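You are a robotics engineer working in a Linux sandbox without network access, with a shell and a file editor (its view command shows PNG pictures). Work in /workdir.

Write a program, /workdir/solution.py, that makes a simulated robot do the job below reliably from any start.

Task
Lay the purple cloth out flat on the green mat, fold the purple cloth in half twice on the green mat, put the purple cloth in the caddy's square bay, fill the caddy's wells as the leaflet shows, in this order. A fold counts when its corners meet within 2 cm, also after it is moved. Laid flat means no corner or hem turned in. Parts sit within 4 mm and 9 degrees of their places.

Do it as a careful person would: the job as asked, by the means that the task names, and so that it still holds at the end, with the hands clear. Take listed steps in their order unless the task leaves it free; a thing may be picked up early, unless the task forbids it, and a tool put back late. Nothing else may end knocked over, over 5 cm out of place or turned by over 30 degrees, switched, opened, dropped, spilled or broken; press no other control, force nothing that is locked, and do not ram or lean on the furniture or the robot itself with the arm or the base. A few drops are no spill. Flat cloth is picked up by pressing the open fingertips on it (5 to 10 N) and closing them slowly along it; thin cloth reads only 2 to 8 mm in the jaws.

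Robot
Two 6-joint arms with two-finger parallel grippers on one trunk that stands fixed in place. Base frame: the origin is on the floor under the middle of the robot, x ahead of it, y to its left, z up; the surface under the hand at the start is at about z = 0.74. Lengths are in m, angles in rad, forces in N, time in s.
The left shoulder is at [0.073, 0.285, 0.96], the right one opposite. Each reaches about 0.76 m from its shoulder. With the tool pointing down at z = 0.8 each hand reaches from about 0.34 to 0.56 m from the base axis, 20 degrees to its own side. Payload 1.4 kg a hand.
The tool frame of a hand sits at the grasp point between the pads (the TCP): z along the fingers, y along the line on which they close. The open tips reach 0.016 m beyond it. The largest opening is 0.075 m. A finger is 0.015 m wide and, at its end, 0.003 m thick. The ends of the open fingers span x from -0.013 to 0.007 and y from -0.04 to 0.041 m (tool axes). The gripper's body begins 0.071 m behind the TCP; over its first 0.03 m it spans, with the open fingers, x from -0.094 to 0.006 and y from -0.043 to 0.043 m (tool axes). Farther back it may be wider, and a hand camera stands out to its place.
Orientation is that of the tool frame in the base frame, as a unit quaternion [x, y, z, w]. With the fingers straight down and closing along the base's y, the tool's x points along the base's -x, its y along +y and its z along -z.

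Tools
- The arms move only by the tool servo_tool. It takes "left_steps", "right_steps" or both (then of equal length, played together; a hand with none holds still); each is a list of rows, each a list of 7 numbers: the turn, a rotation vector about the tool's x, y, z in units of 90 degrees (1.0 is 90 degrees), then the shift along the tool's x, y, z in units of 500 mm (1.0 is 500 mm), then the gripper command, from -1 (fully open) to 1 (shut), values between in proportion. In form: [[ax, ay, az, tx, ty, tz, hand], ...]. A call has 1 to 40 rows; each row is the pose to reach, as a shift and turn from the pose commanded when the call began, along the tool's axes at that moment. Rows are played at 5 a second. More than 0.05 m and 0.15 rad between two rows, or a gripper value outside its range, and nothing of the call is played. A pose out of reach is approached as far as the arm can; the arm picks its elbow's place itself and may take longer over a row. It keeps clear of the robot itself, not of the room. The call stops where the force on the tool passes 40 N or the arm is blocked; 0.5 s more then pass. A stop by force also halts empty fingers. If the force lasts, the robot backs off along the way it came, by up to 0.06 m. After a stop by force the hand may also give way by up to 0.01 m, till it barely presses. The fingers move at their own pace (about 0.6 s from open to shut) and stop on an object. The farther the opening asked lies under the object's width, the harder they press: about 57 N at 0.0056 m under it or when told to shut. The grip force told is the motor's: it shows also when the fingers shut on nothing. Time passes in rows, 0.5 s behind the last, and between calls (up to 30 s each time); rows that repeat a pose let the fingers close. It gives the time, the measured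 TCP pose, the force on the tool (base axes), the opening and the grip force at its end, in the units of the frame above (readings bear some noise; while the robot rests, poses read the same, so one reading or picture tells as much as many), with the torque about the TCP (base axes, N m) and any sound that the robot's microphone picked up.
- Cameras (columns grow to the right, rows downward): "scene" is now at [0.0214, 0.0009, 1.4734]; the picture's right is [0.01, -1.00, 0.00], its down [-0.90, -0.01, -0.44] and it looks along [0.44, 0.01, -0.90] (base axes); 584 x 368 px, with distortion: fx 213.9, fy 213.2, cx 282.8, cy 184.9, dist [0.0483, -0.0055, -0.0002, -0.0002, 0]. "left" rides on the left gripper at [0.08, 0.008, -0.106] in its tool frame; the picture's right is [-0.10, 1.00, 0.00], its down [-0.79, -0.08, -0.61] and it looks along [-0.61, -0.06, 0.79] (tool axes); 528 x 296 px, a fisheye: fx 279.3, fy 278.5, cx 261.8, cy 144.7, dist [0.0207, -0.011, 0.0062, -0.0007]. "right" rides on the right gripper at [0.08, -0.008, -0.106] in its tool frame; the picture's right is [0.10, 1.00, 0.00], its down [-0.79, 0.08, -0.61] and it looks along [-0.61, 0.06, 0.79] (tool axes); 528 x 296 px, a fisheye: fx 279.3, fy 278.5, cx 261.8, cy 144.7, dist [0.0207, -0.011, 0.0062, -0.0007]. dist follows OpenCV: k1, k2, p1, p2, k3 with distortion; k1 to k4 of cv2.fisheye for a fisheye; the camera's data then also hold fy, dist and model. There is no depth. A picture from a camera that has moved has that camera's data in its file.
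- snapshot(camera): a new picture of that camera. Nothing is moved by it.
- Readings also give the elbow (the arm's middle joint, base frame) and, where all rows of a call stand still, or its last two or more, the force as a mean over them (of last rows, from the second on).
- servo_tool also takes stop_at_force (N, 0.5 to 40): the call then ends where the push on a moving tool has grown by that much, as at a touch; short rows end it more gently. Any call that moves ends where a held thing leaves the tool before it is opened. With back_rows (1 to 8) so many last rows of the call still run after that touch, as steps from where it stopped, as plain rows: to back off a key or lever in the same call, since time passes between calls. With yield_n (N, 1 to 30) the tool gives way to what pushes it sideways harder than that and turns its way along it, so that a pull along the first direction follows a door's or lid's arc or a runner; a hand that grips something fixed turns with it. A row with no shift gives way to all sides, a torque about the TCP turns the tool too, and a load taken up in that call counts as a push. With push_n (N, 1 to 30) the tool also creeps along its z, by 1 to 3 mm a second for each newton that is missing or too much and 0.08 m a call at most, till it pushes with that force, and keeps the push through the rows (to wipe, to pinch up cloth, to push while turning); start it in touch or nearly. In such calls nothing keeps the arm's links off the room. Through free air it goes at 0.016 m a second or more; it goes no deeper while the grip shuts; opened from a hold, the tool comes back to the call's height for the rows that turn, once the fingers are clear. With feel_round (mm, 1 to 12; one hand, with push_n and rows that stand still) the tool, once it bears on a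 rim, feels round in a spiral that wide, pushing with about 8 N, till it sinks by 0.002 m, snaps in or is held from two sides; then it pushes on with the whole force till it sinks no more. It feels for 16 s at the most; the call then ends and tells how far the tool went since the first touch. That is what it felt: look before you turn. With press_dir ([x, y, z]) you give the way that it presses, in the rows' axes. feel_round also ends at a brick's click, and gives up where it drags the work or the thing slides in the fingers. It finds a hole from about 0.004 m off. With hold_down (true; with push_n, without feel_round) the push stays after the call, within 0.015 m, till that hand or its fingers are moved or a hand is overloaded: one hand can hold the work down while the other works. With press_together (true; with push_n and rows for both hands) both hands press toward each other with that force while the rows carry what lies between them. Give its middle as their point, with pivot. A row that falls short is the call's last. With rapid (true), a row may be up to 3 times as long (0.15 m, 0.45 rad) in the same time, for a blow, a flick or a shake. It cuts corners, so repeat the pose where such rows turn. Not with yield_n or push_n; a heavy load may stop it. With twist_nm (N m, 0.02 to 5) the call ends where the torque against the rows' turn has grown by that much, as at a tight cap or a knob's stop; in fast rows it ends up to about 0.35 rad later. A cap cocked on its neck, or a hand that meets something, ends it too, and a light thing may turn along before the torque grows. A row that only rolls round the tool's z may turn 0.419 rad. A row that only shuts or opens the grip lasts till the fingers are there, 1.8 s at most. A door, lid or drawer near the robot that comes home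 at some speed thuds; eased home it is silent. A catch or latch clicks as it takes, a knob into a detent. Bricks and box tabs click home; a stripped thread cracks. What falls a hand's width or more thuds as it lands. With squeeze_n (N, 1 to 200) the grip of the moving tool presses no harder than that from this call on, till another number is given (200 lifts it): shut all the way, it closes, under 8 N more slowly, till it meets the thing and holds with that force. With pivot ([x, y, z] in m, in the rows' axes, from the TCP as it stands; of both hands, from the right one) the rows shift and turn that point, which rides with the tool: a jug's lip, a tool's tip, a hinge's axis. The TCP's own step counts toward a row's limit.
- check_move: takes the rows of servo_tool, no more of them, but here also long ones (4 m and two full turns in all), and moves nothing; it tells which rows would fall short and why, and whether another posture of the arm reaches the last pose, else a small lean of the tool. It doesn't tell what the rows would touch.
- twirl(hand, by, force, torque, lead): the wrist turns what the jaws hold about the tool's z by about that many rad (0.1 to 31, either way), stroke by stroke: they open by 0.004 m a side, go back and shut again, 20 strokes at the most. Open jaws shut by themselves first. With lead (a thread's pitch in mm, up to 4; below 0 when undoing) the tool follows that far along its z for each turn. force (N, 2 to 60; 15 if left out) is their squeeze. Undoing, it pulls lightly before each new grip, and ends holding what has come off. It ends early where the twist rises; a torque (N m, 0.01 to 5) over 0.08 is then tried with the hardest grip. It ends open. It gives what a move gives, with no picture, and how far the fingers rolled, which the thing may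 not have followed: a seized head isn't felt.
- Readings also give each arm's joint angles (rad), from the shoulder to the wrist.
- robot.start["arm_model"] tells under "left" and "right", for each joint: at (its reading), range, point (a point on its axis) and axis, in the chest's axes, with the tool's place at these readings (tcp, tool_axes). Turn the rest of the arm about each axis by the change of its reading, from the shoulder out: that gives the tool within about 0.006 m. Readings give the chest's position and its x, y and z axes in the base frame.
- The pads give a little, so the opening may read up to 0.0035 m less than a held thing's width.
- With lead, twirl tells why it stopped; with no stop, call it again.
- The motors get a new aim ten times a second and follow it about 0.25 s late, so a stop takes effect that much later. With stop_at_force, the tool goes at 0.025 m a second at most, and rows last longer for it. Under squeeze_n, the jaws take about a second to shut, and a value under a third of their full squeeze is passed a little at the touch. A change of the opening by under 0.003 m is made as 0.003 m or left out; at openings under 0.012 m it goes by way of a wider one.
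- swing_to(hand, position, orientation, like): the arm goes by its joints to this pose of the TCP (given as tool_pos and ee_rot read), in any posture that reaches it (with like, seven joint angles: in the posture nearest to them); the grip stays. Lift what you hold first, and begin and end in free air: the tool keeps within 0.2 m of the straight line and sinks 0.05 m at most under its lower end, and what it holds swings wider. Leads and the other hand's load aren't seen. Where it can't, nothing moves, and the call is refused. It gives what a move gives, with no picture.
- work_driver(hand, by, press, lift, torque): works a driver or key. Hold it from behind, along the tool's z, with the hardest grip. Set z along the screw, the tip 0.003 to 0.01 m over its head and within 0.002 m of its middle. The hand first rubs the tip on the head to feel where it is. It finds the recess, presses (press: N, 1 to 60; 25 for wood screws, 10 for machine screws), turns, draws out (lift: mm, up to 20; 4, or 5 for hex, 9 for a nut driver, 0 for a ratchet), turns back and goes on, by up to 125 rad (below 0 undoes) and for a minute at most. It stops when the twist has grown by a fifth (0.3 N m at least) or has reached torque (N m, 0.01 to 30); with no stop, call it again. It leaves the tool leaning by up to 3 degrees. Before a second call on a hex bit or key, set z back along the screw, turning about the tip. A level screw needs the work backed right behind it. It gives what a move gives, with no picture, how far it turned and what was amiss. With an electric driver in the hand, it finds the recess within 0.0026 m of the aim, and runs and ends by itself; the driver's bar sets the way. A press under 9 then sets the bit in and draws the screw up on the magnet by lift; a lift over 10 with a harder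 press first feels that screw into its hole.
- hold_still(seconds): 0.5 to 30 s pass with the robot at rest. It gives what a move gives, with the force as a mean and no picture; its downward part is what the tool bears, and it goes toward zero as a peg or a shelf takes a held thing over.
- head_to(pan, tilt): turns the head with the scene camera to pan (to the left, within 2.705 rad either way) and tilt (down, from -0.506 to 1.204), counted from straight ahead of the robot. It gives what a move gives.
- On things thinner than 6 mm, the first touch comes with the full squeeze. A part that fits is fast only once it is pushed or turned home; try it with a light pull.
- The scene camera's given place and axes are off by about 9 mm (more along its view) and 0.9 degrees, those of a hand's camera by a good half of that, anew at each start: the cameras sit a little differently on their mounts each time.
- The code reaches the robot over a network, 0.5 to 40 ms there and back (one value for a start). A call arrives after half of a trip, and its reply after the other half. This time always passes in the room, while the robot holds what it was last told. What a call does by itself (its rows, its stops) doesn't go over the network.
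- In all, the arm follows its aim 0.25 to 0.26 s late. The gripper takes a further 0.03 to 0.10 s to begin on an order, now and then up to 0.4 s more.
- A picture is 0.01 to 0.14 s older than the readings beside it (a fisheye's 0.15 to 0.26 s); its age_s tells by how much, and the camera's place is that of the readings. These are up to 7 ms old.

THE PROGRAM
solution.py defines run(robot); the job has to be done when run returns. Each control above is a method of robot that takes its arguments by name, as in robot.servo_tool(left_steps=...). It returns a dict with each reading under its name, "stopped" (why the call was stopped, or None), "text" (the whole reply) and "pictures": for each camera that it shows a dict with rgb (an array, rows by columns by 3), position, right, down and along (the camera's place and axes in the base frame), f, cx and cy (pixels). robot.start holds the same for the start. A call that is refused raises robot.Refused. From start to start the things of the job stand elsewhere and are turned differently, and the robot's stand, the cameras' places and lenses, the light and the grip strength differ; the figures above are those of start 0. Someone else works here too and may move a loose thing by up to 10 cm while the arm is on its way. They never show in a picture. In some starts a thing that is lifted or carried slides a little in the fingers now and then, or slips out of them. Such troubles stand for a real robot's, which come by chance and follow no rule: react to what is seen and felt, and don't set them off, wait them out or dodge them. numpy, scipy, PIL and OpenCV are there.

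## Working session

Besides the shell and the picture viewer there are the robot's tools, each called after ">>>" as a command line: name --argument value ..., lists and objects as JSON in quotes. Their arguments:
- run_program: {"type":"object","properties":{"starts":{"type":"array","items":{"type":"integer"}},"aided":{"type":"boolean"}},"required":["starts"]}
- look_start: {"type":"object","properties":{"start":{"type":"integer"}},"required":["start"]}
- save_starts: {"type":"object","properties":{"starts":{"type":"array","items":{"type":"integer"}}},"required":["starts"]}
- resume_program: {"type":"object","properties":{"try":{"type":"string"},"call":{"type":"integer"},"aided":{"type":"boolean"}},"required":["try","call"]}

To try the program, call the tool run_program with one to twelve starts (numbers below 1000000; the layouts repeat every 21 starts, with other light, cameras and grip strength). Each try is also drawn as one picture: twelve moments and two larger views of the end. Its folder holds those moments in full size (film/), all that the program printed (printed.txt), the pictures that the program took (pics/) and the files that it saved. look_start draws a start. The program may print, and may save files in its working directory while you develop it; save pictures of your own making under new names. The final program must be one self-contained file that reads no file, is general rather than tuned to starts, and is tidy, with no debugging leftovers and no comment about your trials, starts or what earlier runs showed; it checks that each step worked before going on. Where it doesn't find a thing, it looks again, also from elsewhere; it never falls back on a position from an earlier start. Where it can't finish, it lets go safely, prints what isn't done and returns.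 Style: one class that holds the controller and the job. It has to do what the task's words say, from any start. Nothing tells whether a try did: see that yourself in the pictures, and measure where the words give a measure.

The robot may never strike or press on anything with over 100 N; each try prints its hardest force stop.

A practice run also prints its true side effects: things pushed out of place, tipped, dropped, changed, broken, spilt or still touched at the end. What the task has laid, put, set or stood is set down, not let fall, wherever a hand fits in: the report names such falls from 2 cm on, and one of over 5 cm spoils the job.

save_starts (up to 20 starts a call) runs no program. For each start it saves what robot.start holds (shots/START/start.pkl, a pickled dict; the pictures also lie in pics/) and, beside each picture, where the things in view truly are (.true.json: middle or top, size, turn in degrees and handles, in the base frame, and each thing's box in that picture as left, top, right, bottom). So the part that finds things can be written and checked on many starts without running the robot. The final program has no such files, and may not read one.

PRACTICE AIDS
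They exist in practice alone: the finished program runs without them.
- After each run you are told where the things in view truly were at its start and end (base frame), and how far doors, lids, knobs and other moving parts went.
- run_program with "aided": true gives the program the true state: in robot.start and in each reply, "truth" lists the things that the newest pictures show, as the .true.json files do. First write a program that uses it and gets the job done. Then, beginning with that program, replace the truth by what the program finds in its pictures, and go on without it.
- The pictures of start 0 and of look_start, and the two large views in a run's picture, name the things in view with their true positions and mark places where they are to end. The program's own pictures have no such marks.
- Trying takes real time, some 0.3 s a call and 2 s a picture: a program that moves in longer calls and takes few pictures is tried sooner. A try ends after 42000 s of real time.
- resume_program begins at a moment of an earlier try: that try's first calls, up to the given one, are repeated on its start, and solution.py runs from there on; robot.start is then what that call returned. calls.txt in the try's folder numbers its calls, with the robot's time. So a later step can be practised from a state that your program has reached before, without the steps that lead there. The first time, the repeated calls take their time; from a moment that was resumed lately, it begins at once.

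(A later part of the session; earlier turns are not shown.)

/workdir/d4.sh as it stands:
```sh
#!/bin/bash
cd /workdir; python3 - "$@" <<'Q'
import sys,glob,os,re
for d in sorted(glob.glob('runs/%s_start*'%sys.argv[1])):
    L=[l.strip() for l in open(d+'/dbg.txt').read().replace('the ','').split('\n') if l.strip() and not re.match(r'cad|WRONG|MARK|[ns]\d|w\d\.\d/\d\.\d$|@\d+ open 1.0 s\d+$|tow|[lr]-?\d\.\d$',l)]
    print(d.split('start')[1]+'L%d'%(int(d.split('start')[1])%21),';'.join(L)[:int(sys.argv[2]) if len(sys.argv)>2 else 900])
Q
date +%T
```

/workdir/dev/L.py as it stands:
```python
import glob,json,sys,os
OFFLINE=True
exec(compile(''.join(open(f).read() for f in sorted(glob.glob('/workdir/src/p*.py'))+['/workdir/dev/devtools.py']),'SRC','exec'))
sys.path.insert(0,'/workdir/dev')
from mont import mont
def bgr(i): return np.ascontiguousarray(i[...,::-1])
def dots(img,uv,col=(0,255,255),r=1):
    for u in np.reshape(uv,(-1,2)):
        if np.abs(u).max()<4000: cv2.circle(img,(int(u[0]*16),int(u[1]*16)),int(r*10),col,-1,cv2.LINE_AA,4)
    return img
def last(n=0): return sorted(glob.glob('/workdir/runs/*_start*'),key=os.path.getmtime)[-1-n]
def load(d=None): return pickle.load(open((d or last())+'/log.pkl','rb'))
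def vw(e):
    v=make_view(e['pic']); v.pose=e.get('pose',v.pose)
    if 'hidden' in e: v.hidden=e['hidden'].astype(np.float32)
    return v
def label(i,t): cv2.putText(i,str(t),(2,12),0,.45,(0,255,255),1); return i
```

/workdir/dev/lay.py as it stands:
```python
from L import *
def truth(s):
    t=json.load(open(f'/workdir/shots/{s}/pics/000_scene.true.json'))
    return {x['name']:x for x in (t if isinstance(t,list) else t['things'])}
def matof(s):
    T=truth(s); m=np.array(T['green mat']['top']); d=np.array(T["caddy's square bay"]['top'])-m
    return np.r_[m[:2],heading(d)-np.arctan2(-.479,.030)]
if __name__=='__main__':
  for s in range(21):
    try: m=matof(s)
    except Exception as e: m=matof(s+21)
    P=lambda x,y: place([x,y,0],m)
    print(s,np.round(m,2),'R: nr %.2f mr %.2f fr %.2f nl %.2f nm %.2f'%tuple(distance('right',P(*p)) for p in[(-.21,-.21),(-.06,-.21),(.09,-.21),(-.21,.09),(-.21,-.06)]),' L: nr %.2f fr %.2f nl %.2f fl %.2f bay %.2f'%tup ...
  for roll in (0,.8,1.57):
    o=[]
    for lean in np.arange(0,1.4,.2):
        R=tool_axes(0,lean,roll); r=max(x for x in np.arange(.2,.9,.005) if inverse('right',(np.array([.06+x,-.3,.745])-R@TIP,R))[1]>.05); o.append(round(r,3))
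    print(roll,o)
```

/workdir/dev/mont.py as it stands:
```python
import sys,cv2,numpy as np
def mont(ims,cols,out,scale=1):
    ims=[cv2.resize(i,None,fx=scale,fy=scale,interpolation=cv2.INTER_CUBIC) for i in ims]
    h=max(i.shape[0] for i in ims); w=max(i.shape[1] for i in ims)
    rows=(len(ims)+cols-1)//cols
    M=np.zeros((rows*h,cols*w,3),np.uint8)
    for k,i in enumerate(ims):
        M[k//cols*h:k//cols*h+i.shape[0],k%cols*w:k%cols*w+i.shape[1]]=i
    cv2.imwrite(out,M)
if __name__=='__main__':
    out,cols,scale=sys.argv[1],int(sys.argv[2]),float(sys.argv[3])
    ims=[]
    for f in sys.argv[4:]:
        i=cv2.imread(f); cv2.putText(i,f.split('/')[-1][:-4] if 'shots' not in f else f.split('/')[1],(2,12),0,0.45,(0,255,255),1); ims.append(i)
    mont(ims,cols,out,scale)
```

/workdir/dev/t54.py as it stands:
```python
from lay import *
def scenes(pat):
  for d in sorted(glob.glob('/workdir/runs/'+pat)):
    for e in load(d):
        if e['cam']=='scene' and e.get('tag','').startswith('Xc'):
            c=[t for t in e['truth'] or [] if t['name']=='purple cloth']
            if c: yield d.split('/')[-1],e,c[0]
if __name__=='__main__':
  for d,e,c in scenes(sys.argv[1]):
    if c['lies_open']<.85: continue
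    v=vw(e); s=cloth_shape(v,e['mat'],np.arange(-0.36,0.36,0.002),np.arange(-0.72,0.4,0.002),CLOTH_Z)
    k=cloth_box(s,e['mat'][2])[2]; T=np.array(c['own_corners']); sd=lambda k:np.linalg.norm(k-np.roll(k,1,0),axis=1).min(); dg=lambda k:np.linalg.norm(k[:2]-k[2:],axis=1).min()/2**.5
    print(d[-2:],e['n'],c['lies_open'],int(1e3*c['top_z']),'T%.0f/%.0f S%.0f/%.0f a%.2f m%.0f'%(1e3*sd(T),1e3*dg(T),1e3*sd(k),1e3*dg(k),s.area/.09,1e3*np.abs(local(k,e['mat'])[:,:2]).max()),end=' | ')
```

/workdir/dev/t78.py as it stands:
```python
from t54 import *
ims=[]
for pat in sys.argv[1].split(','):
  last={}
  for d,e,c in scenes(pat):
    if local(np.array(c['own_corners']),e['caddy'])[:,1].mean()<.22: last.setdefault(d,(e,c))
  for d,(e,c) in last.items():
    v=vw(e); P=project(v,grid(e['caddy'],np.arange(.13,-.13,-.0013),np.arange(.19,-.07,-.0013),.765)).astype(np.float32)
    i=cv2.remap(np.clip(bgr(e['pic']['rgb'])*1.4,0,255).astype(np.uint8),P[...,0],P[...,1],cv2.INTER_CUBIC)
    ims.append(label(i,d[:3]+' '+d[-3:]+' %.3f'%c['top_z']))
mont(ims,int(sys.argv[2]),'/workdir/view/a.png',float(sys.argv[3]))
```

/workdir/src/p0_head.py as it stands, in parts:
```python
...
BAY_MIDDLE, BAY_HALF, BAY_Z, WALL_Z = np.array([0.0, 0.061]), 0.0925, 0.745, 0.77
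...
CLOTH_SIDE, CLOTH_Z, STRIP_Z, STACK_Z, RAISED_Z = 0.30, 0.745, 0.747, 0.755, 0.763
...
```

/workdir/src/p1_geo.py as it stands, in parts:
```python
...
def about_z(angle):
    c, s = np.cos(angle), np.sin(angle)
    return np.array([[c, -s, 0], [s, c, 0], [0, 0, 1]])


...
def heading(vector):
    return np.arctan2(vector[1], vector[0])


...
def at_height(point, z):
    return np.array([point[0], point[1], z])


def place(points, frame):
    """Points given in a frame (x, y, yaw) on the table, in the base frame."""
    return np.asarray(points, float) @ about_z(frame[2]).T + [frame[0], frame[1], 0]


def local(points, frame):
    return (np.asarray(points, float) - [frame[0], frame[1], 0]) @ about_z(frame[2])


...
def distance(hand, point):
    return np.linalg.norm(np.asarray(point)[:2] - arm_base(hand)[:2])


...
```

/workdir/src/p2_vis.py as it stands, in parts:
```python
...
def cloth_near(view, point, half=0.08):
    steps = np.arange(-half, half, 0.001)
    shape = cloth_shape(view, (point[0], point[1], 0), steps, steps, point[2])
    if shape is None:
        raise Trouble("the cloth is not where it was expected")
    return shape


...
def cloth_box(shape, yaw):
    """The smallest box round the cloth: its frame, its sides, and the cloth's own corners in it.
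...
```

>>> run_program --starts '[396,397,398,399,400,401,402,403,404,405,406,407]' --aided true

```text
start 396: the program ran to its end; ended at 283 s after 173 calls; force stops 0; side effects: none; picture: runs/213_start396/film.png
truly, at the start (base frame, m): purple cloth middle [0.41, -0.176, 0.749], its own corners [[0.506, -0.225, 0.762], [0.229, -0.147, 0.766], [0.286, -0.151, 0.748], [0.575, -0.128, 0.743]], 43% lying open; green mat top [0.439, 0.117, 0.741], turned -85.0 degrees; caddy's square bay top [0.506, -0.357, 0.745], turned -85.0 degrees; wax tin middle [0.338, -0.324, 0.76], turned -78.0 degrees; chrome paste tin middle [0.366, -0.425, 0.76], turned -81.0 degrees; alloy polish bottle middle [0.303, -0.437, 0.782], turned -162.0 degrees; touch-up paint bottle middle [0.307, -0.499, 0.77], turned 20.0 degrees; visor spray bottle middle [0.368, -0.494, 0.785], turned -38.0 degrees; saddle soap bottle middle [0.232, -0.352, 0.78], turned 24.0 degrees; spoke brush middle [0.323, -0.565, 0.777], turned 166.0 degrees; caddy middle [0.511, -0.418, 0.755], turned -85.0 degrees
truly, at the end (base frame, m):

start 397: the program ran to its end; ended at 316 s after 192 calls; force stops 0; side effects: none; picture: runs/213_start397/film.png
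truly, at the start (base frame, m): purple cloth middle [0.477, 0.059, 0.749], its own corners [[0.584, 0.065, 0.762], [0.306, -0.009, 0.766], [0.357, 0.016, 0.748], [0.594, 0.184, 0.743]], 43% lying open; green mat top [0.352, 0.326, 0.741], turned -55.0 degrees; caddy's square bay top [0.651, -0.049, 0.745], turned -55.0 degrees; wax tin middle [0.549, -0.165, 0.76], turned -64.0 degrees; chrome paste tin middle [0.569, -0.356, 0.76], turned 127.0 degrees; alloy polish bottle middle [0.506, -0.255, 0.782], turned -2.0 degrees; touch-up paint bottle middle [0.423, -0.13, 0.77], turned 67.0 degrees; visor spray bottle middle [0.578, -0.227, 0.785], turned 84.0 degrees; saddle soap bottle middle [0.474, -0.201, 0.78], turned 53.0 degrees; spoke brush middle [0.474, -0.079, 0.777], turned 132.0 degrees
truly, at the end (base frame, m):

start 398: the program ran to its end; ended at 283 s after 171 calls; force stops 0; side effects: none; picture: runs/213_start398/film.png
truly, at the start (base frame, m): purple cloth middle [0.516, -0.191, 0.749], its own corners [[0.617, -0.229, 0.762], [0.333, -0.183, 0.766], [0.389, -0.181, 0.748], [0.674, -0.124, 0.743]], 43% lying open; green mat top [0.511, 0.104, 0.741], turned -79.0 degrees; caddy's square bay top [0.631, -0.36, 0.745], turned -79.0 degrees; wax tin middle [0.493, -0.434, 0.76], turned -71.0 degrees; chrome paste tin middle [0.487, -0.528, 0.76], turned -114.0 degrees; alloy polish bottle middle [0.471, -0.35, 0.782], turned 72.0 degrees; touch-up paint bottle middle [0.429, -0.458, 0.77], turned 133.0 degrees; visor spray bottle middle [0.402, -0.535, 0.785], turned 51.0 degrees; saddle soap bottle middle [0.359, -0.311, 0.78], turned 93.0 degrees; spoke brush middle [0.479, -0.603, 0.777], turned 114.0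 degrees
truly, at the end (base frame, m):

start 399: the program ran to its end; ended at 285 s after 171 calls; force stops 0; side effects: none; picture: runs/213_start399/film.png
truly, at the start (base frame, m): purple cloth middle [0.394, -0.103, 0.749], its own corners [[0.497, -0.137, 0.762], [0.211, -0.103, 0.766], [0.267, -0.099, 0.748], [0.549, -0.03, 0.743]], 43% lying open; green mat top [0.376, 0.191, 0.741], turned -77.0 degrees; caddy's square bay top [0.517, -0.268, 0.745], turned -77.0 degrees; wax tin middle [0.316, -0.39, 0.76], turned 96.0 degrees; chrome paste tin middle [0.383, -0.455, 0.76], turned -109.0 degrees; alloy polish bottle middle [0.378, -0.337, 0.782], turned -143.0 degrees; touch-up paint bottle middle [0.245, -0.412, 0.77], turned -130.0 degrees; visor spray bottle middle [0.303, -0.475, 0.785], turned 6.0 degrees; saddle soap bottle middle [0.279, -0.329, 0.78], turned 141.0 degrees; spoke brush middle [0.241, -0.201, 0.777], turned -31.0 degrees; caddy middle [0.531, -0.327, 0.755], turned -77.0 degrees
truly, at the end (base frame, m):

start 400: the program ran to its end; ended at 266 s after 168 calls; force stops 0; side effects: none; picture: runs/213_start400/film.png
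truly, at the start (base frame, m): purple cloth middle [0.424, -0.207, 0.749], its own corners [[0.522, -0.254, 0.762], [0.242, -0.185, 0.766], [0.299, -0.187, 0.748], [0.587, -0.154, 0.743]], 43% lying open; green mat top [0.443, 0.087, 0.741], turned -84.0 degrees; caddy's square bay top [0.526, -0.386, 0.745], turned -84.0 degrees; wax tin middle [0.265, -0.42, 0.76], turned 27.0 degrees; chrome paste tin middle [0.364, -0.424, 0.76], turned 151.0 degrees; alloy polish bottle middle [0.278, -0.541, 0.782], turned 158.0 degrees; touch-up paint bottle middle [0.348, -0.5, 0.77], turned -160.0 degrees; visor spray bottle middle [0.312, -0.651, 0.785], turned 33.0 degrees; saddle soap bottle middle [0.374, -0.335, 0.78], turned 28.0 degrees; spoke brush middle [0.405, -0.608, 0.777], turned 71.0 degrees; caddy middle [0.532, -0.446, 0.755], turned -84.0 degrees
truly, at the end (base frame, m):

start 401: the program ran to its end; ended at 285 s after 174 calls; force stops 0; side effects: none; picture: runs/213_start401/film.png
truly, at the start (base frame, m): purple cloth middle [0.501, 0.01, 0.749], its own corners [[0.594, -0.045, 0.762], [0.322, 0.05, 0.766], [0.378, 0.042, 0.748], [0.668, 0.048, 0.743]], 43% lying open; green mat top [0.548, 0.301, 0.741], turned -89.0 degrees; caddy's square bay top [0.585, -0.177, 0.745], turned -89.0 degrees; wax tin middle [0.412, -0.128, 0.76], turned -57.0 degrees; chrome paste tin middle [0.372, -0.392, 0.76], turned -126.0 degrees; alloy polish bottle middle [0.427, -0.319, 0.782], turned -61.0 degrees; touch-up paint bottle middle [0.361, -0.295, 0.77], turned 110.0 degrees; visor spray bottle middle [0.364, -0.221, 0.785], turned -42.0 degrees; saddle soap bottle middle [0.31, -0.083, 0.78], turned 64.0 degrees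; spoke brush middle [0.422, -0.212, 0.777], turned 42.0 degrees; caddy middle [0.586, -0.238, 0.755], turned -89.0 degrees
truly, at the end (base frame, m):

start 402: the program ran to its end; ended at 290 s after 185 calls; force stops 0; side effects: none; picture: runs/213_start402/film.png
truly, at the start (base frame, m): purple cloth middle [0.547, 0.027, 0.749], its own corners [[0.631, -0.041, 0.762], [0.375, 0.091, 0.766], [0.43, 0.075, 0.748], [0.718, 0.041, 0.743]], 43% lying open; green mat top [0.633, 0.309, 0.741], turned -97.0 degrees; caddy's square bay top [0.605, -0.17, 0.745], turned -97.0 degrees; wax tin middle [0.457, -0.186, 0.76], turned -97.0 degrees; chrome paste tin middle [0.376, -0.358, 0.76], turned -109.0 degrees; alloy polish bottle middle [0.419, -0.284, 0.782], turned -168.0 degrees; touch-up paint bottle middle [0.451, -0.083, 0.77], turned -45.0 degrees; visor spray bottle middle [0.367, -0.117, 0.785], turned 2.0 degrees; saddle soap bottle middle [0.354, -0.186, 0.78], turned 33.0 degrees; spoke brush middle [0.329, -0.271, 0.777], turned 82.0 degrees; caddy middle [0.598, -0.231, 0.755], turned -97.0 degrees
truly, at the end (base frame, m):

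start 403: the program ran to its end; ended at 311 s after 183 calls; force stops 0; side effects: none; picture: runs/213_start403/film.png
truly, at the start (base frame, m): purple cloth middle [0.485, 0.067, 0.749], its own corners [[0.561, -0.01, 0.762], [0.322, 0.151, 0.766], [0.375, 0.129, 0.748], [0.656, 0.061, 0.743]], 43% lying open; green mat top [0.604, 0.336, 0.741], turned -104.0 degrees; caddy's square bay top [0.519, -0.136, 0.745], turned -104.0 degrees; wax tin middle [0.35, -0.135, 0.76], turned 37.0 degrees; chrome paste tin middle [0.296, -0.302, 0.76], turned -45.0 degrees; alloy polish bottle middle [0.336, -0.237, 0.782], turned -118.0 degrees; touch-up paint bottle middle [0.283, -0.121, 0.77], turned 80.0 degrees; visor spray bottle middle [0.225, -0.309, 0.785], turned 80.0 degrees; saddle soap bottle middle [0.289, -0.025, 0.78], turned -131.0 degrees; spoke brush middle [0.202, -0.25, 0.777], turned 137.0 degrees; caddy middle [0.504, -0.195, 0.755], turned -104.0 degrees; polishing kit leaflet middle [0.752, -0.222, 0.873], turned -105.0 degrees
truly, at the end (base frame, m):

start 404: the program ran to its end; ended at 282 s after 183 calls; force stops 0; side effects: none; picture: runs/213_start404/film.png
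truly, at the start (base frame, m): purple cloth middle [0.496, 0.03, 0.749], its own corners [[0.598, -0.005, 0.762], [0.313, 0.033, 0.766], [0.369, 0.037, 0.748], [0.652, 0.101, 0.743]], 43% lying open; green mat top [0.483, 0.324, 0.741], turned -77.0 degrees; caddy's square bay top [0.617, -0.136, 0.745], turned -77.0 degrees; wax tin middle [0.435, -0.325, 0.76], turned 78.0 degrees; chrome paste tin middle [0.519, -0.397, 0.76], turned 119.0 degrees; alloy polish bottle middle [0.332, -0.085, 0.782], turned -128.0 degrees; touch-up paint bottle middle [0.457, -0.171, 0.77], turned 120.0 degrees; visor spray bottle middle [0.402, -0.161, 0.785], turned -155.0 degrees; saddle soap bottle middle [0.453, -0.089, 0.78], turned -150.0 degrees; spoke brush middle [0.43, -0.229, 0.777], turned -91.0 degrees
truly, at the end (base frame, m):

start 405: the program ran to its end; ended at 278 s after 170 calls; force stops 0; side effects: none; picture: runs/213_start405/film.png
truly, at the start (base frame, m): purple cloth middle [0.402, -0.211, 0.749], its own corners [[0.491, -0.272, 0.762], [0.225, -0.161, 0.766], [0.281, -0.172, 0.748], [0.571, -0.183, 0.743]], 43% lying open; green mat top [0.465, 0.076, 0.741], turned -92.0 degrees; caddy's square bay top [0.475, -0.403, 0.745], turned -92.0 degrees; wax tin middle [0.285, -0.437, 0.76], turned 117.0 degrees; chrome paste tin middle [0.298, -0.593, 0.76], turned 167.0 degrees; alloy polish bottle middle [0.216, -0.639, 0.782], turned -40.0 degrees; touch-up paint bottle middle [0.237, -0.309, 0.77], turned 69.0 degrees; visor spray bottle middle [0.25, -0.529, 0.785], turned 114.0 degrees; saddle soap bottle middle [0.312, -0.524, 0.78], turned -96.0 degrees; spoke brush middle [0.217, -0.38, 0.777], turned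 -76.0 degrees; caddy middle [0.473, -0.464, 0.755], turned -92.0 degrees
truly, at the end (base frame, m):

start 406: the program ran to its end; ended at 311 s after 196 calls; force stops 0; side effects: none; picture: runs/213_start406/film.png
truly, at the start (base frame, m): purple cloth middle [0.459, 0.081, 0.749], its own corners [[0.562, 0.047, 0.762], [0.276, 0.081, 0.766], [0.332, 0.086, 0.748], [0.614, 0.154, 0.743]], 43% lying open; green mat top [0.442, 0.375, 0.741], turned -77.0 degrees; caddy's square bay top [0.582, -0.084, 0.745], turned -77.0 degrees; wax tin middle [0.43, -0.119, 0.76], turned -78.0 degrees; chrome paste tin middle [0.496, -0.331, 0.76], turned -81.0 degrees; alloy polish bottle middle [0.392, -0.057, 0.782], turned 8.0 degrees; touch-up paint bottle middle [0.318, -0.111, 0.77], turned 51.0 degrees; visor spray bottle middle [0.422, -0.281, 0.785], turned -30.0 degrees; saddle soap bottle middle [0.37, -0.153, 0.78], turned 107.0 degrees; spoke brush middle [0.39, -0.361, 0.777], turned -106.0 degrees; caddy middle [0.596, -0.143, 0.755], turned -77.0 degrees
truly, at the end (base frame, m):

start 407: the program ran to its end; ended at 299 s after 180 calls; force stops 0; side effects: none; picture: runs/213_start407/film.png
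truly, at the start (base frame, m): purple cloth middle [0.429, 0.107, 0.749], its own corners [[0.517, 0.046, 0.762], [0.253, 0.159, 0.766], [0.308, 0.148, 0.748], [0.598, 0.133, 0.743]], 43% lying open; green mat top [0.495, 0.394, 0.741], turned -93.0 degrees; caddy's square bay top [0.5, -0.085, 0.745], turned -93.0 degrees; wax tin middle [0.306, -0.125, 0.76], turned 164.0 degrees; chrome paste tin middle [0.352, -0.001, 0.76], turned 111.0 degrees; alloy polish bottle middle [0.244, -0.031, 0.782], turned 36.0 degrees; touch-up paint bottle middle [0.243, -0.194, 0.77], turned -21.0 degrees; visor spray bottle middle [0.348, -0.193, 0.785], turned 21.0 degrees; saddle soap bottle middle [0.261, -0.256, 0.78], turned -136.0 degrees; spoke brush middle [0.338, -0.313, 0.777], turned -81.0 degrees; caddy middle [0.496, -0.146, 0.755], turned -93.0 degrees
truly, at the end (base frame, m):
```

```bash
cd /workdir && ./d4.sh 213 && cd dev && python3 t75.py '213_start39[6-9],213_start40[0-3]' Xk5 4 3 2>&1 | tail -3; cat t75.py
```

```text
396L18 @111 A0/8 B-3/2;w8.3;K c5=146.5 sur=0.0 fix=-0.0 tip=-40.1/58.5 B2 C-1;K tip=-26.9/22.8;@146 A7/15 B-4/2 D1/1 M17;w7.6;@168 A2/15 B-3/4 D1/1 M15;C(-74 69) 0.78
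397L19 w3.3;@94 open 0.92 s257 NOTFLAT;@126 A-8/24 B7/16;w9.0;K c5=156.7 sur=11.8 fix=-0.0 tip=-46.6/55.1 B1 C-15;K tip=-35.0/23.4;@165 A-8/6 B6/17 D3/15 M18;w7.6;@187 A-15/-1 B3/17 D-3/5 M25;C(-71 66) 0.783
398L20 @108 A0/10 B-5/5;w6.7;K c5=148.0 sur=2.5 fix=-0.0 tip=-41.5/55.4 B1 C-4;K tip=-29.5/22.2;@142 A-1/11 B-5/5 D-3/2 M11;w7.4;@166 A-3/7 B-5/0 D-2/-5 M12;C(-66 75) 0.781
399L0 @75 open 0.98 s283;@103 A-1/9 B-6/3;w6.9;K c5=146.9 sur=0.0 fix=-0.0 tip=-37.1/56.3 B1 C-2;K tip=-25.3/22.3;@142 A4/19 B-5/3 D0/8 M19;w8.7;@166 A-1/16 B-5/1 D-2/2 M16;C(-70 68) 0.781
400L1 @78 open 0.99 s287;@107 A-1/13 B-1/8;w6.6;K c5=150.2 sur=6.1 fix=-0.0 tip=-40.7/55.6 B-1 C-8;K tip=-29.9/23.6;@139 A2/8 B5/9 D2/9 M10;w8.8;@163 A-3/10 B3/9 D-4/2 M10;C(-63 75) 0.779
401L2 !54  r:meet other ar;@104 A3/17 B-4/11;w5.9;K c5=153.0 sur=9.6 fix=-0.0 tip=-45.6/55.5 B-1 C-10;K tip=-34.6/22.9;@146 A5/8 B-2/10 D4/9 M10;w7.7;@169 A-6/4 B-2/9 D-6/4 M9;C(-57 72) 0.781
402L3 @114 A2/16 B1/9;w7.0;K c5=147.0 sur=7.2 fix=-0.0 tip=-41.9/55.4 B1 C-9;K tip=-30.0/20.5;@156 A1/7 B5/11 D-1/11 M12;w8.7;@180 A-12/-3 B2/10 D-16/-4 M23;C(-75 67) 0.78
403L4 @77 open 0.99 s290;@110 A2/13 B-1/8;w5.1;K c5=150.1 sur=6.6 fix=-0.0 tip=-43.5/56.9 B1 C-8;K tip=-29.5/22.5;@150 A-2/5 B1/11 D2/7 M11;w8.6;@178 A-10/-16 B1/-1 D-12/-18 M22;C(-72 76) 0.781
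404L5 !56  r:meet other ar;@78 open 0.98 s282;@110 A13/10 B-2/3;w6.6;K c5=147.0 sur=0.0 fix=-0.0 tip=-35.2/56.4 B-2 C-3;K tip=-23.9/23.0;@151 A7/10 B-1/2 D-2/7 M12;w7.8;@178 A2/10 B0/2 D-14/-8 M24;C(-87 62) 0.785
405L6 @76 open 0.99 s283;@106 A-1/6 B-6/2;w8.1;K c5=147.0 sur=0.0 fix=-0.0 tip=-36.5/57.0 B1 C-1;K tip=-24.2/21.6;@139 A6/18 B-7/2 D1/7 M21;w7.8;@165 A1/18 B-5/1 D0/4 M18;C(-73 65) 0.777
406L7 w2.7;@96 open 0.97 s289;@128 A5/16 B0/12;w8.7;K c5=150.4 sur=9.1 fix=-0.0 tip=-45.8/58.9 B-0 C-12;K tip=-32.1/23.8;@167 A4/9 B0/12 D-4/10 M12;w7.4;@191 A-7/4 B-2/11 D-10/6 M12;C(-70 65) 0.78
407L8 @112 A0/13 B-2/5;w6.2;K c5=147.7 sur=1.3 fix=-0.0 tip=-39.1/57.2 B3 C-2;K tip=-28.2/22.9;@151 A2/6 B-1/6 D8/3 M9;w8.4;@175 A-11/-7 B-1/5 D-11/-14 M21;C(-77 70) 0.781
10:36:23
import sys,glob,pickle,cv2,numpy as np
from mont import *
ims=[]
for pat in sys.argv[1].split(','):
  for d in sorted(glob.glob('/workdir/runs/'+pat)):
    for e in pickle.load(open(d+'/log.pkl','rb')):
        if any(e.get('tag','').startswith(t) for t in sys.argv[2].split(',')):
            i=np.clip(e['pic']['rgb'][...,::-1]*1.3,0,255).astype(np.uint8).copy()
            if len(sys.argv)>5: x0,y0,x1,y1=map(int,sys.argv[5].split(',')); i=i[y0:y1,x0:x1].copy()
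            cv2.putText(i,d.split('start')[1]+' '+e['tag'][:8]+' %d'%e['n'],(2,10),0,.35,(0,255,255)); ims.append(i)
mont(ims,int(sys.argv[3]),'/workdir/view/a.png',float(sys.argv[4]))
```

```bash
cd /workdir/dev && python3 t107.py; python3 - <<'Q'
import pickle,numpy as np
C=pickle.load(open('t107.pkl','rb'))
R=np.array(list(C.values()))
for r in np.unique(R[:,0]):
    S=R[R[:,0]==r]; d=S[:,9:15]-S[:,3:9]
    print(int(r),d.mean(0).round(1),d.std(0).round(1))
for l in range(21):
    S=R[R[:,1]==l]; d=S[:,9:15]-S[:,3:9]
    print(l,' '.join('%d:%d/%d'%(s[0],x[4],x[5]) for s,x in zip(S,d)))
Q
cat e65.py; grep -h "^[lr]-\?[0-9]\.[0-9]$\|^tow" ../runs/213_*/dbg.txt | tr '\n' ' '; python3 t78.py '213_start*' 4 1.5
```

```text
[ 2.3  0.8 10.5 20.   7.5 -1. ] 0.26 0.19 59 mat [18.2 18.6 19.  19.4 19.4 19.5 19.8 20.6] bay [21.6 21.6 22.6 22.8 23.9 24.1 25.5 25.6]
[ 0.2  0.3 11.5 18.6  6.1  0.1] 0.23 0.15 59 mat [18.  18.5 18.9 19.  19.6 19.7 19.8 20.3] bay [20.3 20.4 20.8 22.4 22.9 23.1 23.5 24.3]
208 [-6.2 -2.5 -0.8 -0.2 -3.  -5.2] [3.6 6.5 1.7 2.6 5.5 5.7]
210 [-9.4 -0.9 -1.5 -1.5 -4.6 -5.5] [3.1 3.  1.4 2.6 4.2 3. ]
211 [-4.5 -4.5  0.2 -3.6 -5.2 -8.8] [5.2 4.5 1.6 3.4 4.5 4.6]
212 [-6.5 -2.1  0.6  1.4 -1.5 -3.2] [5.5 5.4 2.8 4.6 6.4 3.9]
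213 [-7.5 -5.4 -0.5 -1.8 -7.5 -9.5] [3.5 6.3 1.6 3.4 6.2 6.9]
0 208:-4/-2 213:-2/-6
1 208:-4/-4 211:-5/-7 212:-2/3 213:-6/-7
2 210:2/-6 211:-4/-1 212:2/3 213:-10/-5
3 210:-10/-8 213:-15/-15
4 208:-5/1 211:-16/-10 212:1/-1 213:-14/-25
5 210:-2/-2 212:-6/-3 213:-12/-15
6 208:0/-3 213:-1/-3
7 210:0/-5 212:5/-1 213:-6/-4
8 208:-1/-4 210:-3/0 211:-11/-11 212:-6/-6 213:-19/-17
9 210:-5/-4
10 208:-9/-8 211:-3/-11 212:-13/-2
11 208:0/-7 211:-7/-6 212:-6/-9
12 208:0/-7
13 208:-1/-4 211:-8/-13
14 208:-14/-21 210:-13/-10 211:-4/-13 212:2/-8
15 210:-3/-5 211:-2/-4 212:13/-3
16 210:-3/-9 211:-1/-4 212:-2/-3
17 210:-5/-3 211:-2/-18 212:-6/-9
18 208:9/3 213:0/0
19 210:-9/-8 213:-6/-10
20 208:-7/-7 211:1/-8 213:1/-7
def step(j,t):
    j.snapshot('scene'); T=TT(j); T=T-T[2]
    if t: d=np.round(1e3*(T-j.T9)@about_z(j.mat[2])).astype(int); D(t,*['%d/%d'%tuple(d[i,:2]) for i in(0,1,3)])
    j.T9=T
hook('bite',before=lambda j,*a: j.folds==2 and step(j,''),after=lambda j,*a: j.folds==2 and step(j,'b'))
hook('slip_out',before=lambda j,h,o: o==STOW_OPENING and step(j,'t'))
r-0.3 tow168(-22 -168)-0deg r-0.5 r-0.4 tow46(-2 -48)-1deg r-0.3 r-0.2 tow166(-19 -167)1deg r-0.3 tow141(-20 -144)2deg r-0.5 tow151(-25 -154)3deg r-0.6 tow151(-7 -152)0deg r-0.4 r-0.2 tow153(-18 -151)-2deg r-0.4 tow145(-12 -154)4deg r-0.5 
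```

View /workdir/view/a.png

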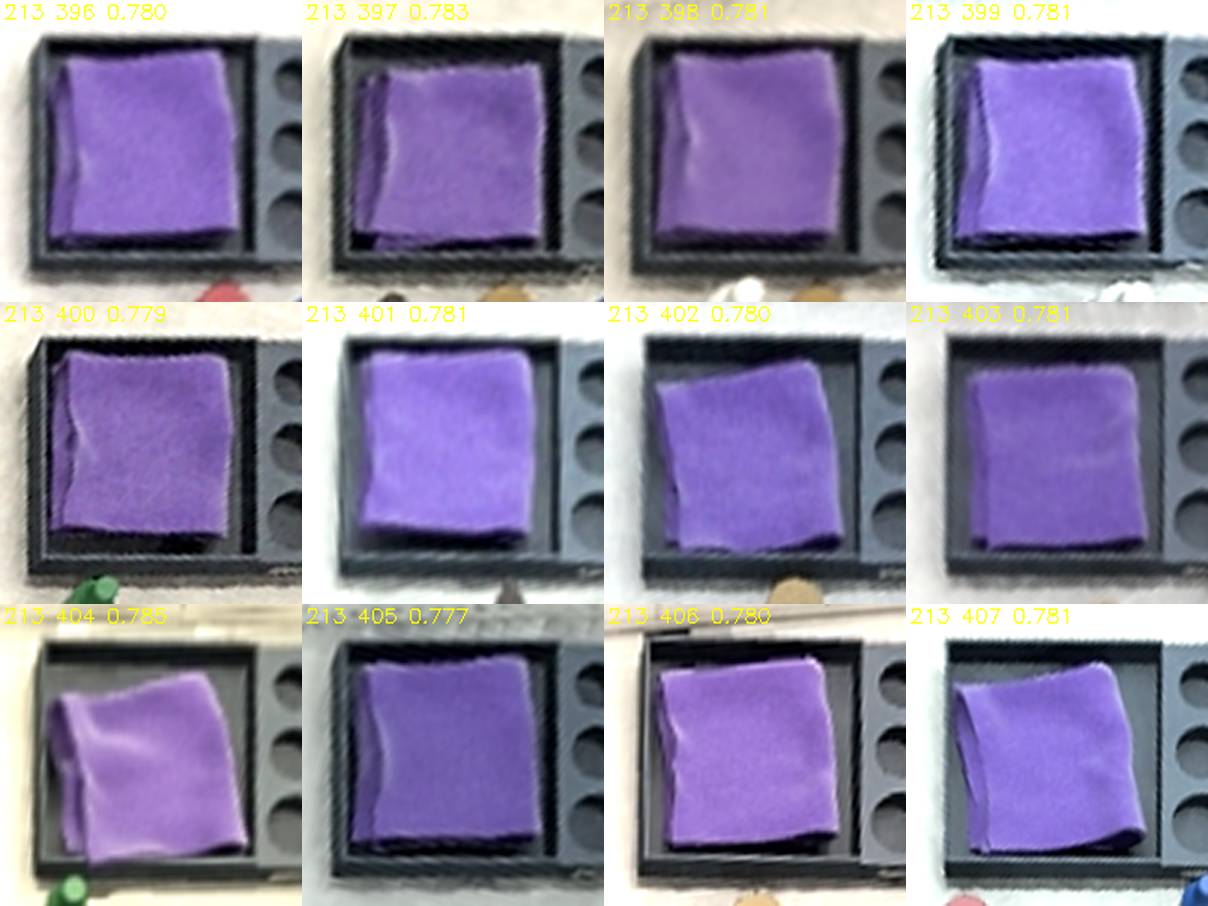

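```bash
cd /workdir/dev && cat lay.py; grep -n "def towing_track" -A24 ../src/*.py | cut -d- -f3-; cat > t115.py <<'Q'
from lay import *
import re,pickle,os
np.set_printoptions(precision=2,suppress=True,linewidth=200)
C=pickle.load(open('t115.pkl','rb')) if os.path.exists('t115.pkl') else {}
ds=sorted(sum([glob.glob('/workdir/runs/'+p) for p in sys.argv[1].split(',')],[]))
for d in ds:
    if d in C: continue
    s=int(d.split('start')[1])%21
    try: tm=matof(s)
    except Exception: tm=matof(s+21)
    L=load(d); E=[e for e in L if e.get('tag','').startswith('stow')]
    if not E: continue
    e=E[0]; z=[x for x in L if x.get('tag')=='Xc2' and x['n']>e['n']]
    if not z: continue
    z=z[0]; bay=np.r_[place(at_height(BAY_MIDDLE,0),e['caddy'])[:2],e['caddy'][2]]
    tr=lambda e: place(local([x for x in e['truth'] if x['name']=='purple cloth'][0]['own_corners'],tm),e['mat'])
    T=tr(e); sh=cloth_near(vw(e),at_height(T.mean(0)+about_z(e['mat'][2])@[.075,-.075,0],STACK_Z),.15); fr,size,seen=cloth_box(sh,e['mat'][2])
    U=tr(z); sh2=cloth_near(vw(z),at_height(bay,.76),.13); fr2,size2,seen2=cloth_box(sh2,bay[2])
    y0=heading(seen[3]-seen[0]); y1=heading(seen2[3]-seen2[0])
    P=1e3*local(T,np.r_[T[2,:2],y0])[:,:2]; Q=1e3*local(U,np.r_[U[2,:2],y1])[:,:2]
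    w=float(re.findall(r'^w(\d+\.\d)$',open(d+'/dbg.txt').read(),re.M)[-1])
    C[d]=[int(d.split('start')[1]),s,*1e3*local(at_height(fr,0),bay)[:2],np.degrees(y0-bay[2]),np.degrees(y1-bay[2]),w,1e3*distance('right',bay),*1e3*local(U[2],bay)[:2],*(Q-P)[[0,1,3]].ravel()]
pickle.dump(C,open('t115.pkl','wb'))
R=np.array([C[d] for d in ds if d in C]); R=R[np.argsort(R[:,3])]
builtins.print('start L x y yaw0 yaw1 w reach Cx Cy dA dB dD')
for r in R: builtins.print(('%d %d %d %d %d %d %.1f %d %d %d A%d/%d B%d/%d D%d/%d')%tuple(np.r_[np.round(r[:6]),r[6],np.round(r[7:])]))
builtins.print(np.corrcoef(R.T)[10:,2:10])
Q
python3 t115.py '208_*,210_*,211_*,212_*,213_*'
```

```text
from L import *
def truth(s):
    t=json.load(open(f'/workdir/shots/{s}/pics/000_scene.true.json'))
    return {x['name']:x for x in (t if isinstance(t,list) else t['things'])}
def matof(s):
    T=truth(s); m=np.array(T['green mat']['top']); d=np.array(T["caddy's square bay"]['top'])-m
    return np.r_[m[:2],heading(d)-np.arctan2(-.479,.030)]
if __name__=='__main__':
  for s in range(21):
    try: m=matof(s)
    except Exception as e: m=matof(s+21)
    P=lambda x,y: place([x,y,0],m)
    print(s,np.round(m,2),'R: nr %.2f mr %.2f fr %.2f nl %.2f nm %.2f'%tuple(distance('right',P(*p)) for p in[(-.21,-.21),(-.06,-.21),(.09,-.21),(-.21,.09),(-.21,-.06)]),' L: nr %.2f fr %.2f nl %.2f fl %.2f bay %.2f'%tuple(distance('left',P(*p)) for p in[(-.21,-.21),(.09,-.21),(-.21,.09),(.09,.09),(.03,-.479)]),'Rbay %.2f'%distance('right',P(.03,-.479)), 'nl x %.2f'%P(-.21,.09)[0])
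  for roll in (0,.8,1.57):
    o=[]
    for lean in np.arange(0,1.4,.2):
        R=tool_axes(0,lean,roll); r=max(x for x in np.arange(.2,.9,.005) if inverse('right',(np.array([.06+x,-.3,.745])-R@TIP,R))[1]>.05); o.append(round(r,3))
    print(roll,o)
../src/p1_geo.py:66:def towing_track(start, trailing, end, oversteer):
    """Stations (x, y, heading of the tail) for towing the folded cloth down the y axis so that it arrives straight."""
    head, track = at_height(start, 0), []
    tail = head + TOWED_LENGTH * towards(trailing)
    for y in np.linspace(start[1], end[1], 16)[1:]:
        most = 0.8 * abs(head[1] - y)
        head = np.array([np.clip(end[0] - oversteer * (tail[0] - end[0]), head[0] - most, head[0] + most), y, 0])
        tail = head + TOWED_LENGTH * unit(tail - head)
        track.append((head[0], y, heading(tail - head)))
    return track


def tool_axes(facing, lean=0.0, roll=0.0):
    """Fingers down, rolled about the vertical, then leaning their tips towards `facing`."""
    return about_z(facing) @ about_y(-lean) @ about_z(roll) @ DOWN


def jaw_axes(closing, tilt=0.0, lean=0.0, flipped=False):
    """Fingers down and closing along the heading `closing`, their tips tilted that way and leaning across it."""
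    return about_z(closing - np.pi / 2) @ about_x(tilt) @ about_y(-lean) @ about_z(np.pi * flipped) @ DOWN


def holding_pose(foot, height, facing, lean):
    """The fingertips' pose with the pads round an upright part, this high over its foot."""
    axes = tool_axes(facing, lean)
start L x y yaw0 yaw1 w reach Cx Cy dA dB dD
343 7 -135 356 10 7 8.2 566 -70 77 A-5/1 B-1/-3 D-1/-5
367 10 -141 361 9 4 8.1 517 -73 69 A-7/-5 B0/-1 D-6/-10
371 14 -141 364 11 8 7.0 568 -85 68 A-10/-7 B-1/-2 D-6/-12
338 2 -143 365 11 13 6.6 532 -83 64 A-7/3 B-2/0 D0/-7
353 17 -163 367 16 8 7.7 519 -80 66 A-10/-1 B-2/-2 D-5/-3
359 2 -143 367 9 5 8.2 526 -68 68 A-4/0 B-2/-3 D-4/0
374 17 -150 367 10 16 8.8 521 -88 69 A-5/-11 B0/-10 D-9/-17
401 2 -150 367 11 1 7.7 539 -57 72 A-12/-3 B-2/-1 D-12/-4
383 5 -146 368 14 4 7.5 586 -72 69 A-17/3 B0/5 D-9/-2
397 19 -47 369 1 2 7.6 653 -71 66 A-7/-6 B-2/0 D-6/-9
380 2 -136 369 7 4 7.7 536 -73 63 A-11/6 B-3/5 D1/3
406 7 -141 370 7 7 7.4 573 -70 65 A-12/-3 B-3/-1 D-6/-3
404 5 -144 371 8 14 7.8 587 -87 62 A-5/1 B1/0 D-14/-11
355 19 -54 372 -1 3 8.1 642 -69 68 A-14/-5 B-3/-4 D-9/-8
382 4 -154 373 9 9 7.6 505 -79 64 A-8/5 B-1/3 D0/-1
319 4 -145 375 11 11 7.1 499 -83 61 A-3/6 B-1/5 D-5/3
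392 14 -133 375 12 -6 8.5 555 -68 81 A1/-8 B2/-2 D2/-7
351 15 -140 375 10 5 7.5 541 -67 76 A-8/4 B-1/4 D-4/-5
388 10 -151 375 9 11 7.3 512 -70 66 A-14/-3 B-1/1 D-12/0
361 4 -170 378 13 9 9.9 492 -73 63 A-11/-1 B-1/-4 D-19/-7
341 5 -146 378 9 4 8.4 574 -78 68 A-9/3 B-4/4 D-3/-1
386 8 -138 378 9 18 7.4 500 -83 62 A-10/-5 B-4/-11 D-8/-5
323 8 -156 379 8 4 8.5 488 -64 66 A-8/-1 B-3/1 D-3/-4
344 8 -157 379 12 3 7.6 501 -59 67 A-11/2 B-1/1 D-6/0
395 17 -154 380 7 7 8.3 525 -82 64 A-11/-7 B1/6 D-7/-8
407 8 -162 380 13 12 8.4 506 -77 70 A-17/-9 B-1/-1 D-22/-11
385 7 -123 381 8 13 7.9 557 -86 68 A0/0 B2/-1 D3/-2
403 4 -165 382 12 5 8.6 474 -72 76 A-11/-21 B-2/-12 D-17/-23
365 8 -163 383 9 9 8.8 485 -70 72 A-16/-9 B-1/0 D-13/-9
350 14 -158 383 12 8 8.6 550 -73 61 A-14/-1 B-2/-2 D-16/-7
329 14 -155 384 13 4 7.6 561 -67 69 A-18/-16 B-2/-3 D-20/-19
393 15 -163 384 19 9 9.1 520 -86 56 A-3/-5 B2/5 D10/-5
339 3 -140 386 11 11 8.6 555 -81 71 A-8/1 B-4/-3 D-10/-6
345 9 -46 386 -10 11 8.7 608 -85 65 A-9/0 B1/-1 D-3/-4
402 3 -168 386 14 8 8.7 563 -75 67 A-15/-8 B-4/-1 D-19/-12
325 10 -162 397 13 12 7.9 520 -80 64 A-12/-8 B-1/-2 D-10/-5
372 15 -134 403 10 10 7.3 525 -76 72 A0/-1 B-1/-8 D-3/-4
399 0 -49 532 4 6 8.7 452 -70 68 A-5/-3 B0/-3 D-2/-7
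315 0 -66 532 5 6 7.6 469 -79 59 A-6/-1 B-3/2 D-4/-2
394 16 -137 553 10 4 6.8 536 -73 67 A-4/5 B-1/4 D-3/-3
373 16 -149 563 10 -5 9.0 538 -57 80 A3/2 B0/-2 D0/-3
389 11 -153 567 8 19 8.7 583 -89 59 A-7/-6 B1/-1 D-8/-6
356 20 -146 599 7 -9 8.3 580 -56 89 A6/0 B4/-5 D8/-2
377 20 -145 599 7 -5 8.4 575 -68 84 A4/-1 B-1/-7 D2/-7
396 18 -122 600 7 5 7.6 451 -74 69 A-6/0 B1/1 D0/0
370 13 -147 603 6 3 7.0 548 -79 73 A-8/-9 B-4/-7 D-9/-12
398 20 -159 603 10 0 7.4 569 -66 75 A-4/-4 B-1/-5 D1/-8
358 1 -130 603 6 5 7.6 465 -82 72 A-5/-2 B-2/-2 D-5/-6
405 6 -155 605 5 5 7.8 441 -73 65 A-4/0 B2/-1 D-1/-3
368 11 -161 610 8 2 7.6 578 -71 68 A-8/-2 B0/1 D-7/-5
400 1 -132 610 6 0 8.8 478 -63 75 A-7/2 B-3/0 D-7/-7
335 20 -157 611 9 0 8.0 583 -65 70 A-11/-6 B-4/-5 D-10/-5
316 1 -145 611 5 4 8.5 480 -75 70 A-6/-1 B-1/-1 D-5/-3
379 1 -143 612 8 8 7.8 476 -73 58 A-4/5 B1/1 D-1/3
327 12 -142 613 6 -2 7.0 444 -64 69 A-6/5 B-2/0 D-1/-6
326 11 -163 613 9 3 8.2 579 -75 72 A-8/0 B-3/1 D-2/-5
333 18 -109 613 6 2 7.6 437 -67 68 A1/6 B2/4 D9/4
321 6 -152 614 5 12 8.4 417 -86 54 A-6/-1 B1/0 D2/-3
328 13 -153 614 7 10 7.0 539 -89 54 A-3/-1 B-2/1 D-2/-5
352 16 -151 615 7 0 8.4 521 -71 77 A-9/-7 B-2/-4 D-4/-9
[[ 0.15  0.43 -0.15 -0.3  -0.01 -0.11  0.02  0.28]
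 [ 0.14  0.18 -0.18 -0.09 -0.26 -0.13  0.1  -0.13]
 [ 0.05  0.16 -0.09 -0.04  0.14 -0.12 -0.05  0.03]
 [ 0.03 -0.04  0.03  0.   -0.2  -0.08 -0.06 -0.4 ]
 [ 0.22  0.37 -0.22 -0.32 -0.16 -0.13  0.04  0.1 ]
 [ 0.12  0.17 -0.15 -0.07 -0.23 -0.19  0.13 -0.21]]
```

```bash
cd /workdir && ls -lt --time-style=+%d.%H:%M dev/e*.py *.py *.md 2>/dev/null | awk '{print $5,$6,$7}' | tr '\n' ';'; echo; grep -ho "^def [a-z_0-9]*\|^    def [a-z_0-9]*" dev/e*.py | sort | uniq -c | sort -rn | awk '{print $3}' | tr '\n' ' '; ls -d */
```

```text
128136 05.10:24 solution.py;553 05.10:24 dev/e86.py;974 05.09:33 dev/e85.py;572 05.09:09 dev/e84.py;612 05.08:38 dev/e83.py;1257 05.08:25 dev/e82.py;626 05.08:13 dev/e81.py;2672 05.07:44 dev/e80.py;1860 05.07:17 dev/e76.py;1349 05.07:03 dev/e75.py;263 05.06:34 dev/e72.py;1638 05.06:05 dev/e74.py;2471 05.05:38 dev/e73.py;1137 05.04:52 dev/e71.py;849 05.04:42 dev/e70.py;355 05.04:11 dev/e69.py;813 05.03:35 dev/e68.py;357 05.02:39 dev/e65.py;397 05.02:30 dev/e67.py;641 05.02:22 dev/e66.py;871 05.02:16 dev/e60.py;1262 05.02:11 dev/e64.py;115426 05.00:10 safe_169.py;1775 04.23:43 dev/e63.py;2102 04.22:06 dev/e62.py;785 04.20:56 dev/e61.py;1123 04.19:47 dev/e59.py;882 04.19:35 dev/e57.py;262 04.19:23 dev/e58.py;405 04.18:40 dev/e46.py;3457 04.18:00 dev/e56.py;752 04.17:08 dev/e55.py;472 04.16:13 dev/e54.py;1064 04.15:51 dev/e53.py;1767 04.15:16 dev/e52.py;1074 04.15:09 dev/e51.py;803 04.14:51 dev/e50.py;1404 04.14:37 dev/e45.py;862 04.13:45 dev/e49.py;714 04.13:01 dev/e47.py;1490 04.12:51 dev/e44.py;1477 04.12:25 dev/e48.py;811 04.11:07 dev/ed.py;1407 04.09:39 dev/e43.py;412 04.08:53 dev/e42.py;740 04.08:43 dev/e41.py;857 04.08:24 dev/e40.py;2946 04.04:55 dev/e32.py;1264 04.04:28 dev/e36.py;1914 04.04:10 dev/e25.py;1018 04.03:45 dev/e35.py;1567 04.03:24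 dev/e34.py;1035 04.03:09 dev/e33.py;1001 04.01:45 dev/e31.py;1593 04.00:32 dev/e30.py;1615 03.23:37 dev/e29.py;1322 03.23:25 dev/e28.py;177 03.23:21 dev/e27.py;753 03.23:05 dev/e26.py;1694 03.22:48 dev/e24.py;2670 03.22:38 dev/e23.py;1095 03.22:23 dev/e22.py;737 03.22:11 dev/e21.py;685 03.22:02 dev/e20.py;671 03.21:56 dev/e16.py;1225 03.21:51 dev/e15.py;1126 03.21:46 dev/e14.py;458 03.21:43 dev/e13.py;1851 03.21:38 dev/e12.py;1772 03.21:33 dev/e10.py;821 03.21:32 dev/e11.py;1116 03.21:23 dev/e9.py;1198 03.21:22 dev/e8.py;1165 03.21:18 dev/e7.py;777 03.21:14 dev/e6.py;1001 03.21:10 dev/e5.py;976 03.17:55 dev/e4.py;435 03.17:08 dev/e3.py;2034 03.17:00 dev/em.py;1162 03.16:45 dev/e2.py;1675 03.16:42 dev/e1.py;
experiment rel shot fold2 _ch  views trial stroke so run peer one g2 c2 bite2 align _so  log who2 ts trace torques tips td tcn swap sub strokes stow2 stow step scn sc rows row plain peek once iron held hang flatten drag disp cy3 cy2 cut cor closeups ch2 cc carry basis _st _sf _gr _b1 tidy see rep2 rec probe pic note go far dp chk both at __pycache__/
dev/
pics/
runs/
shots/
src/
start0/
view/
```

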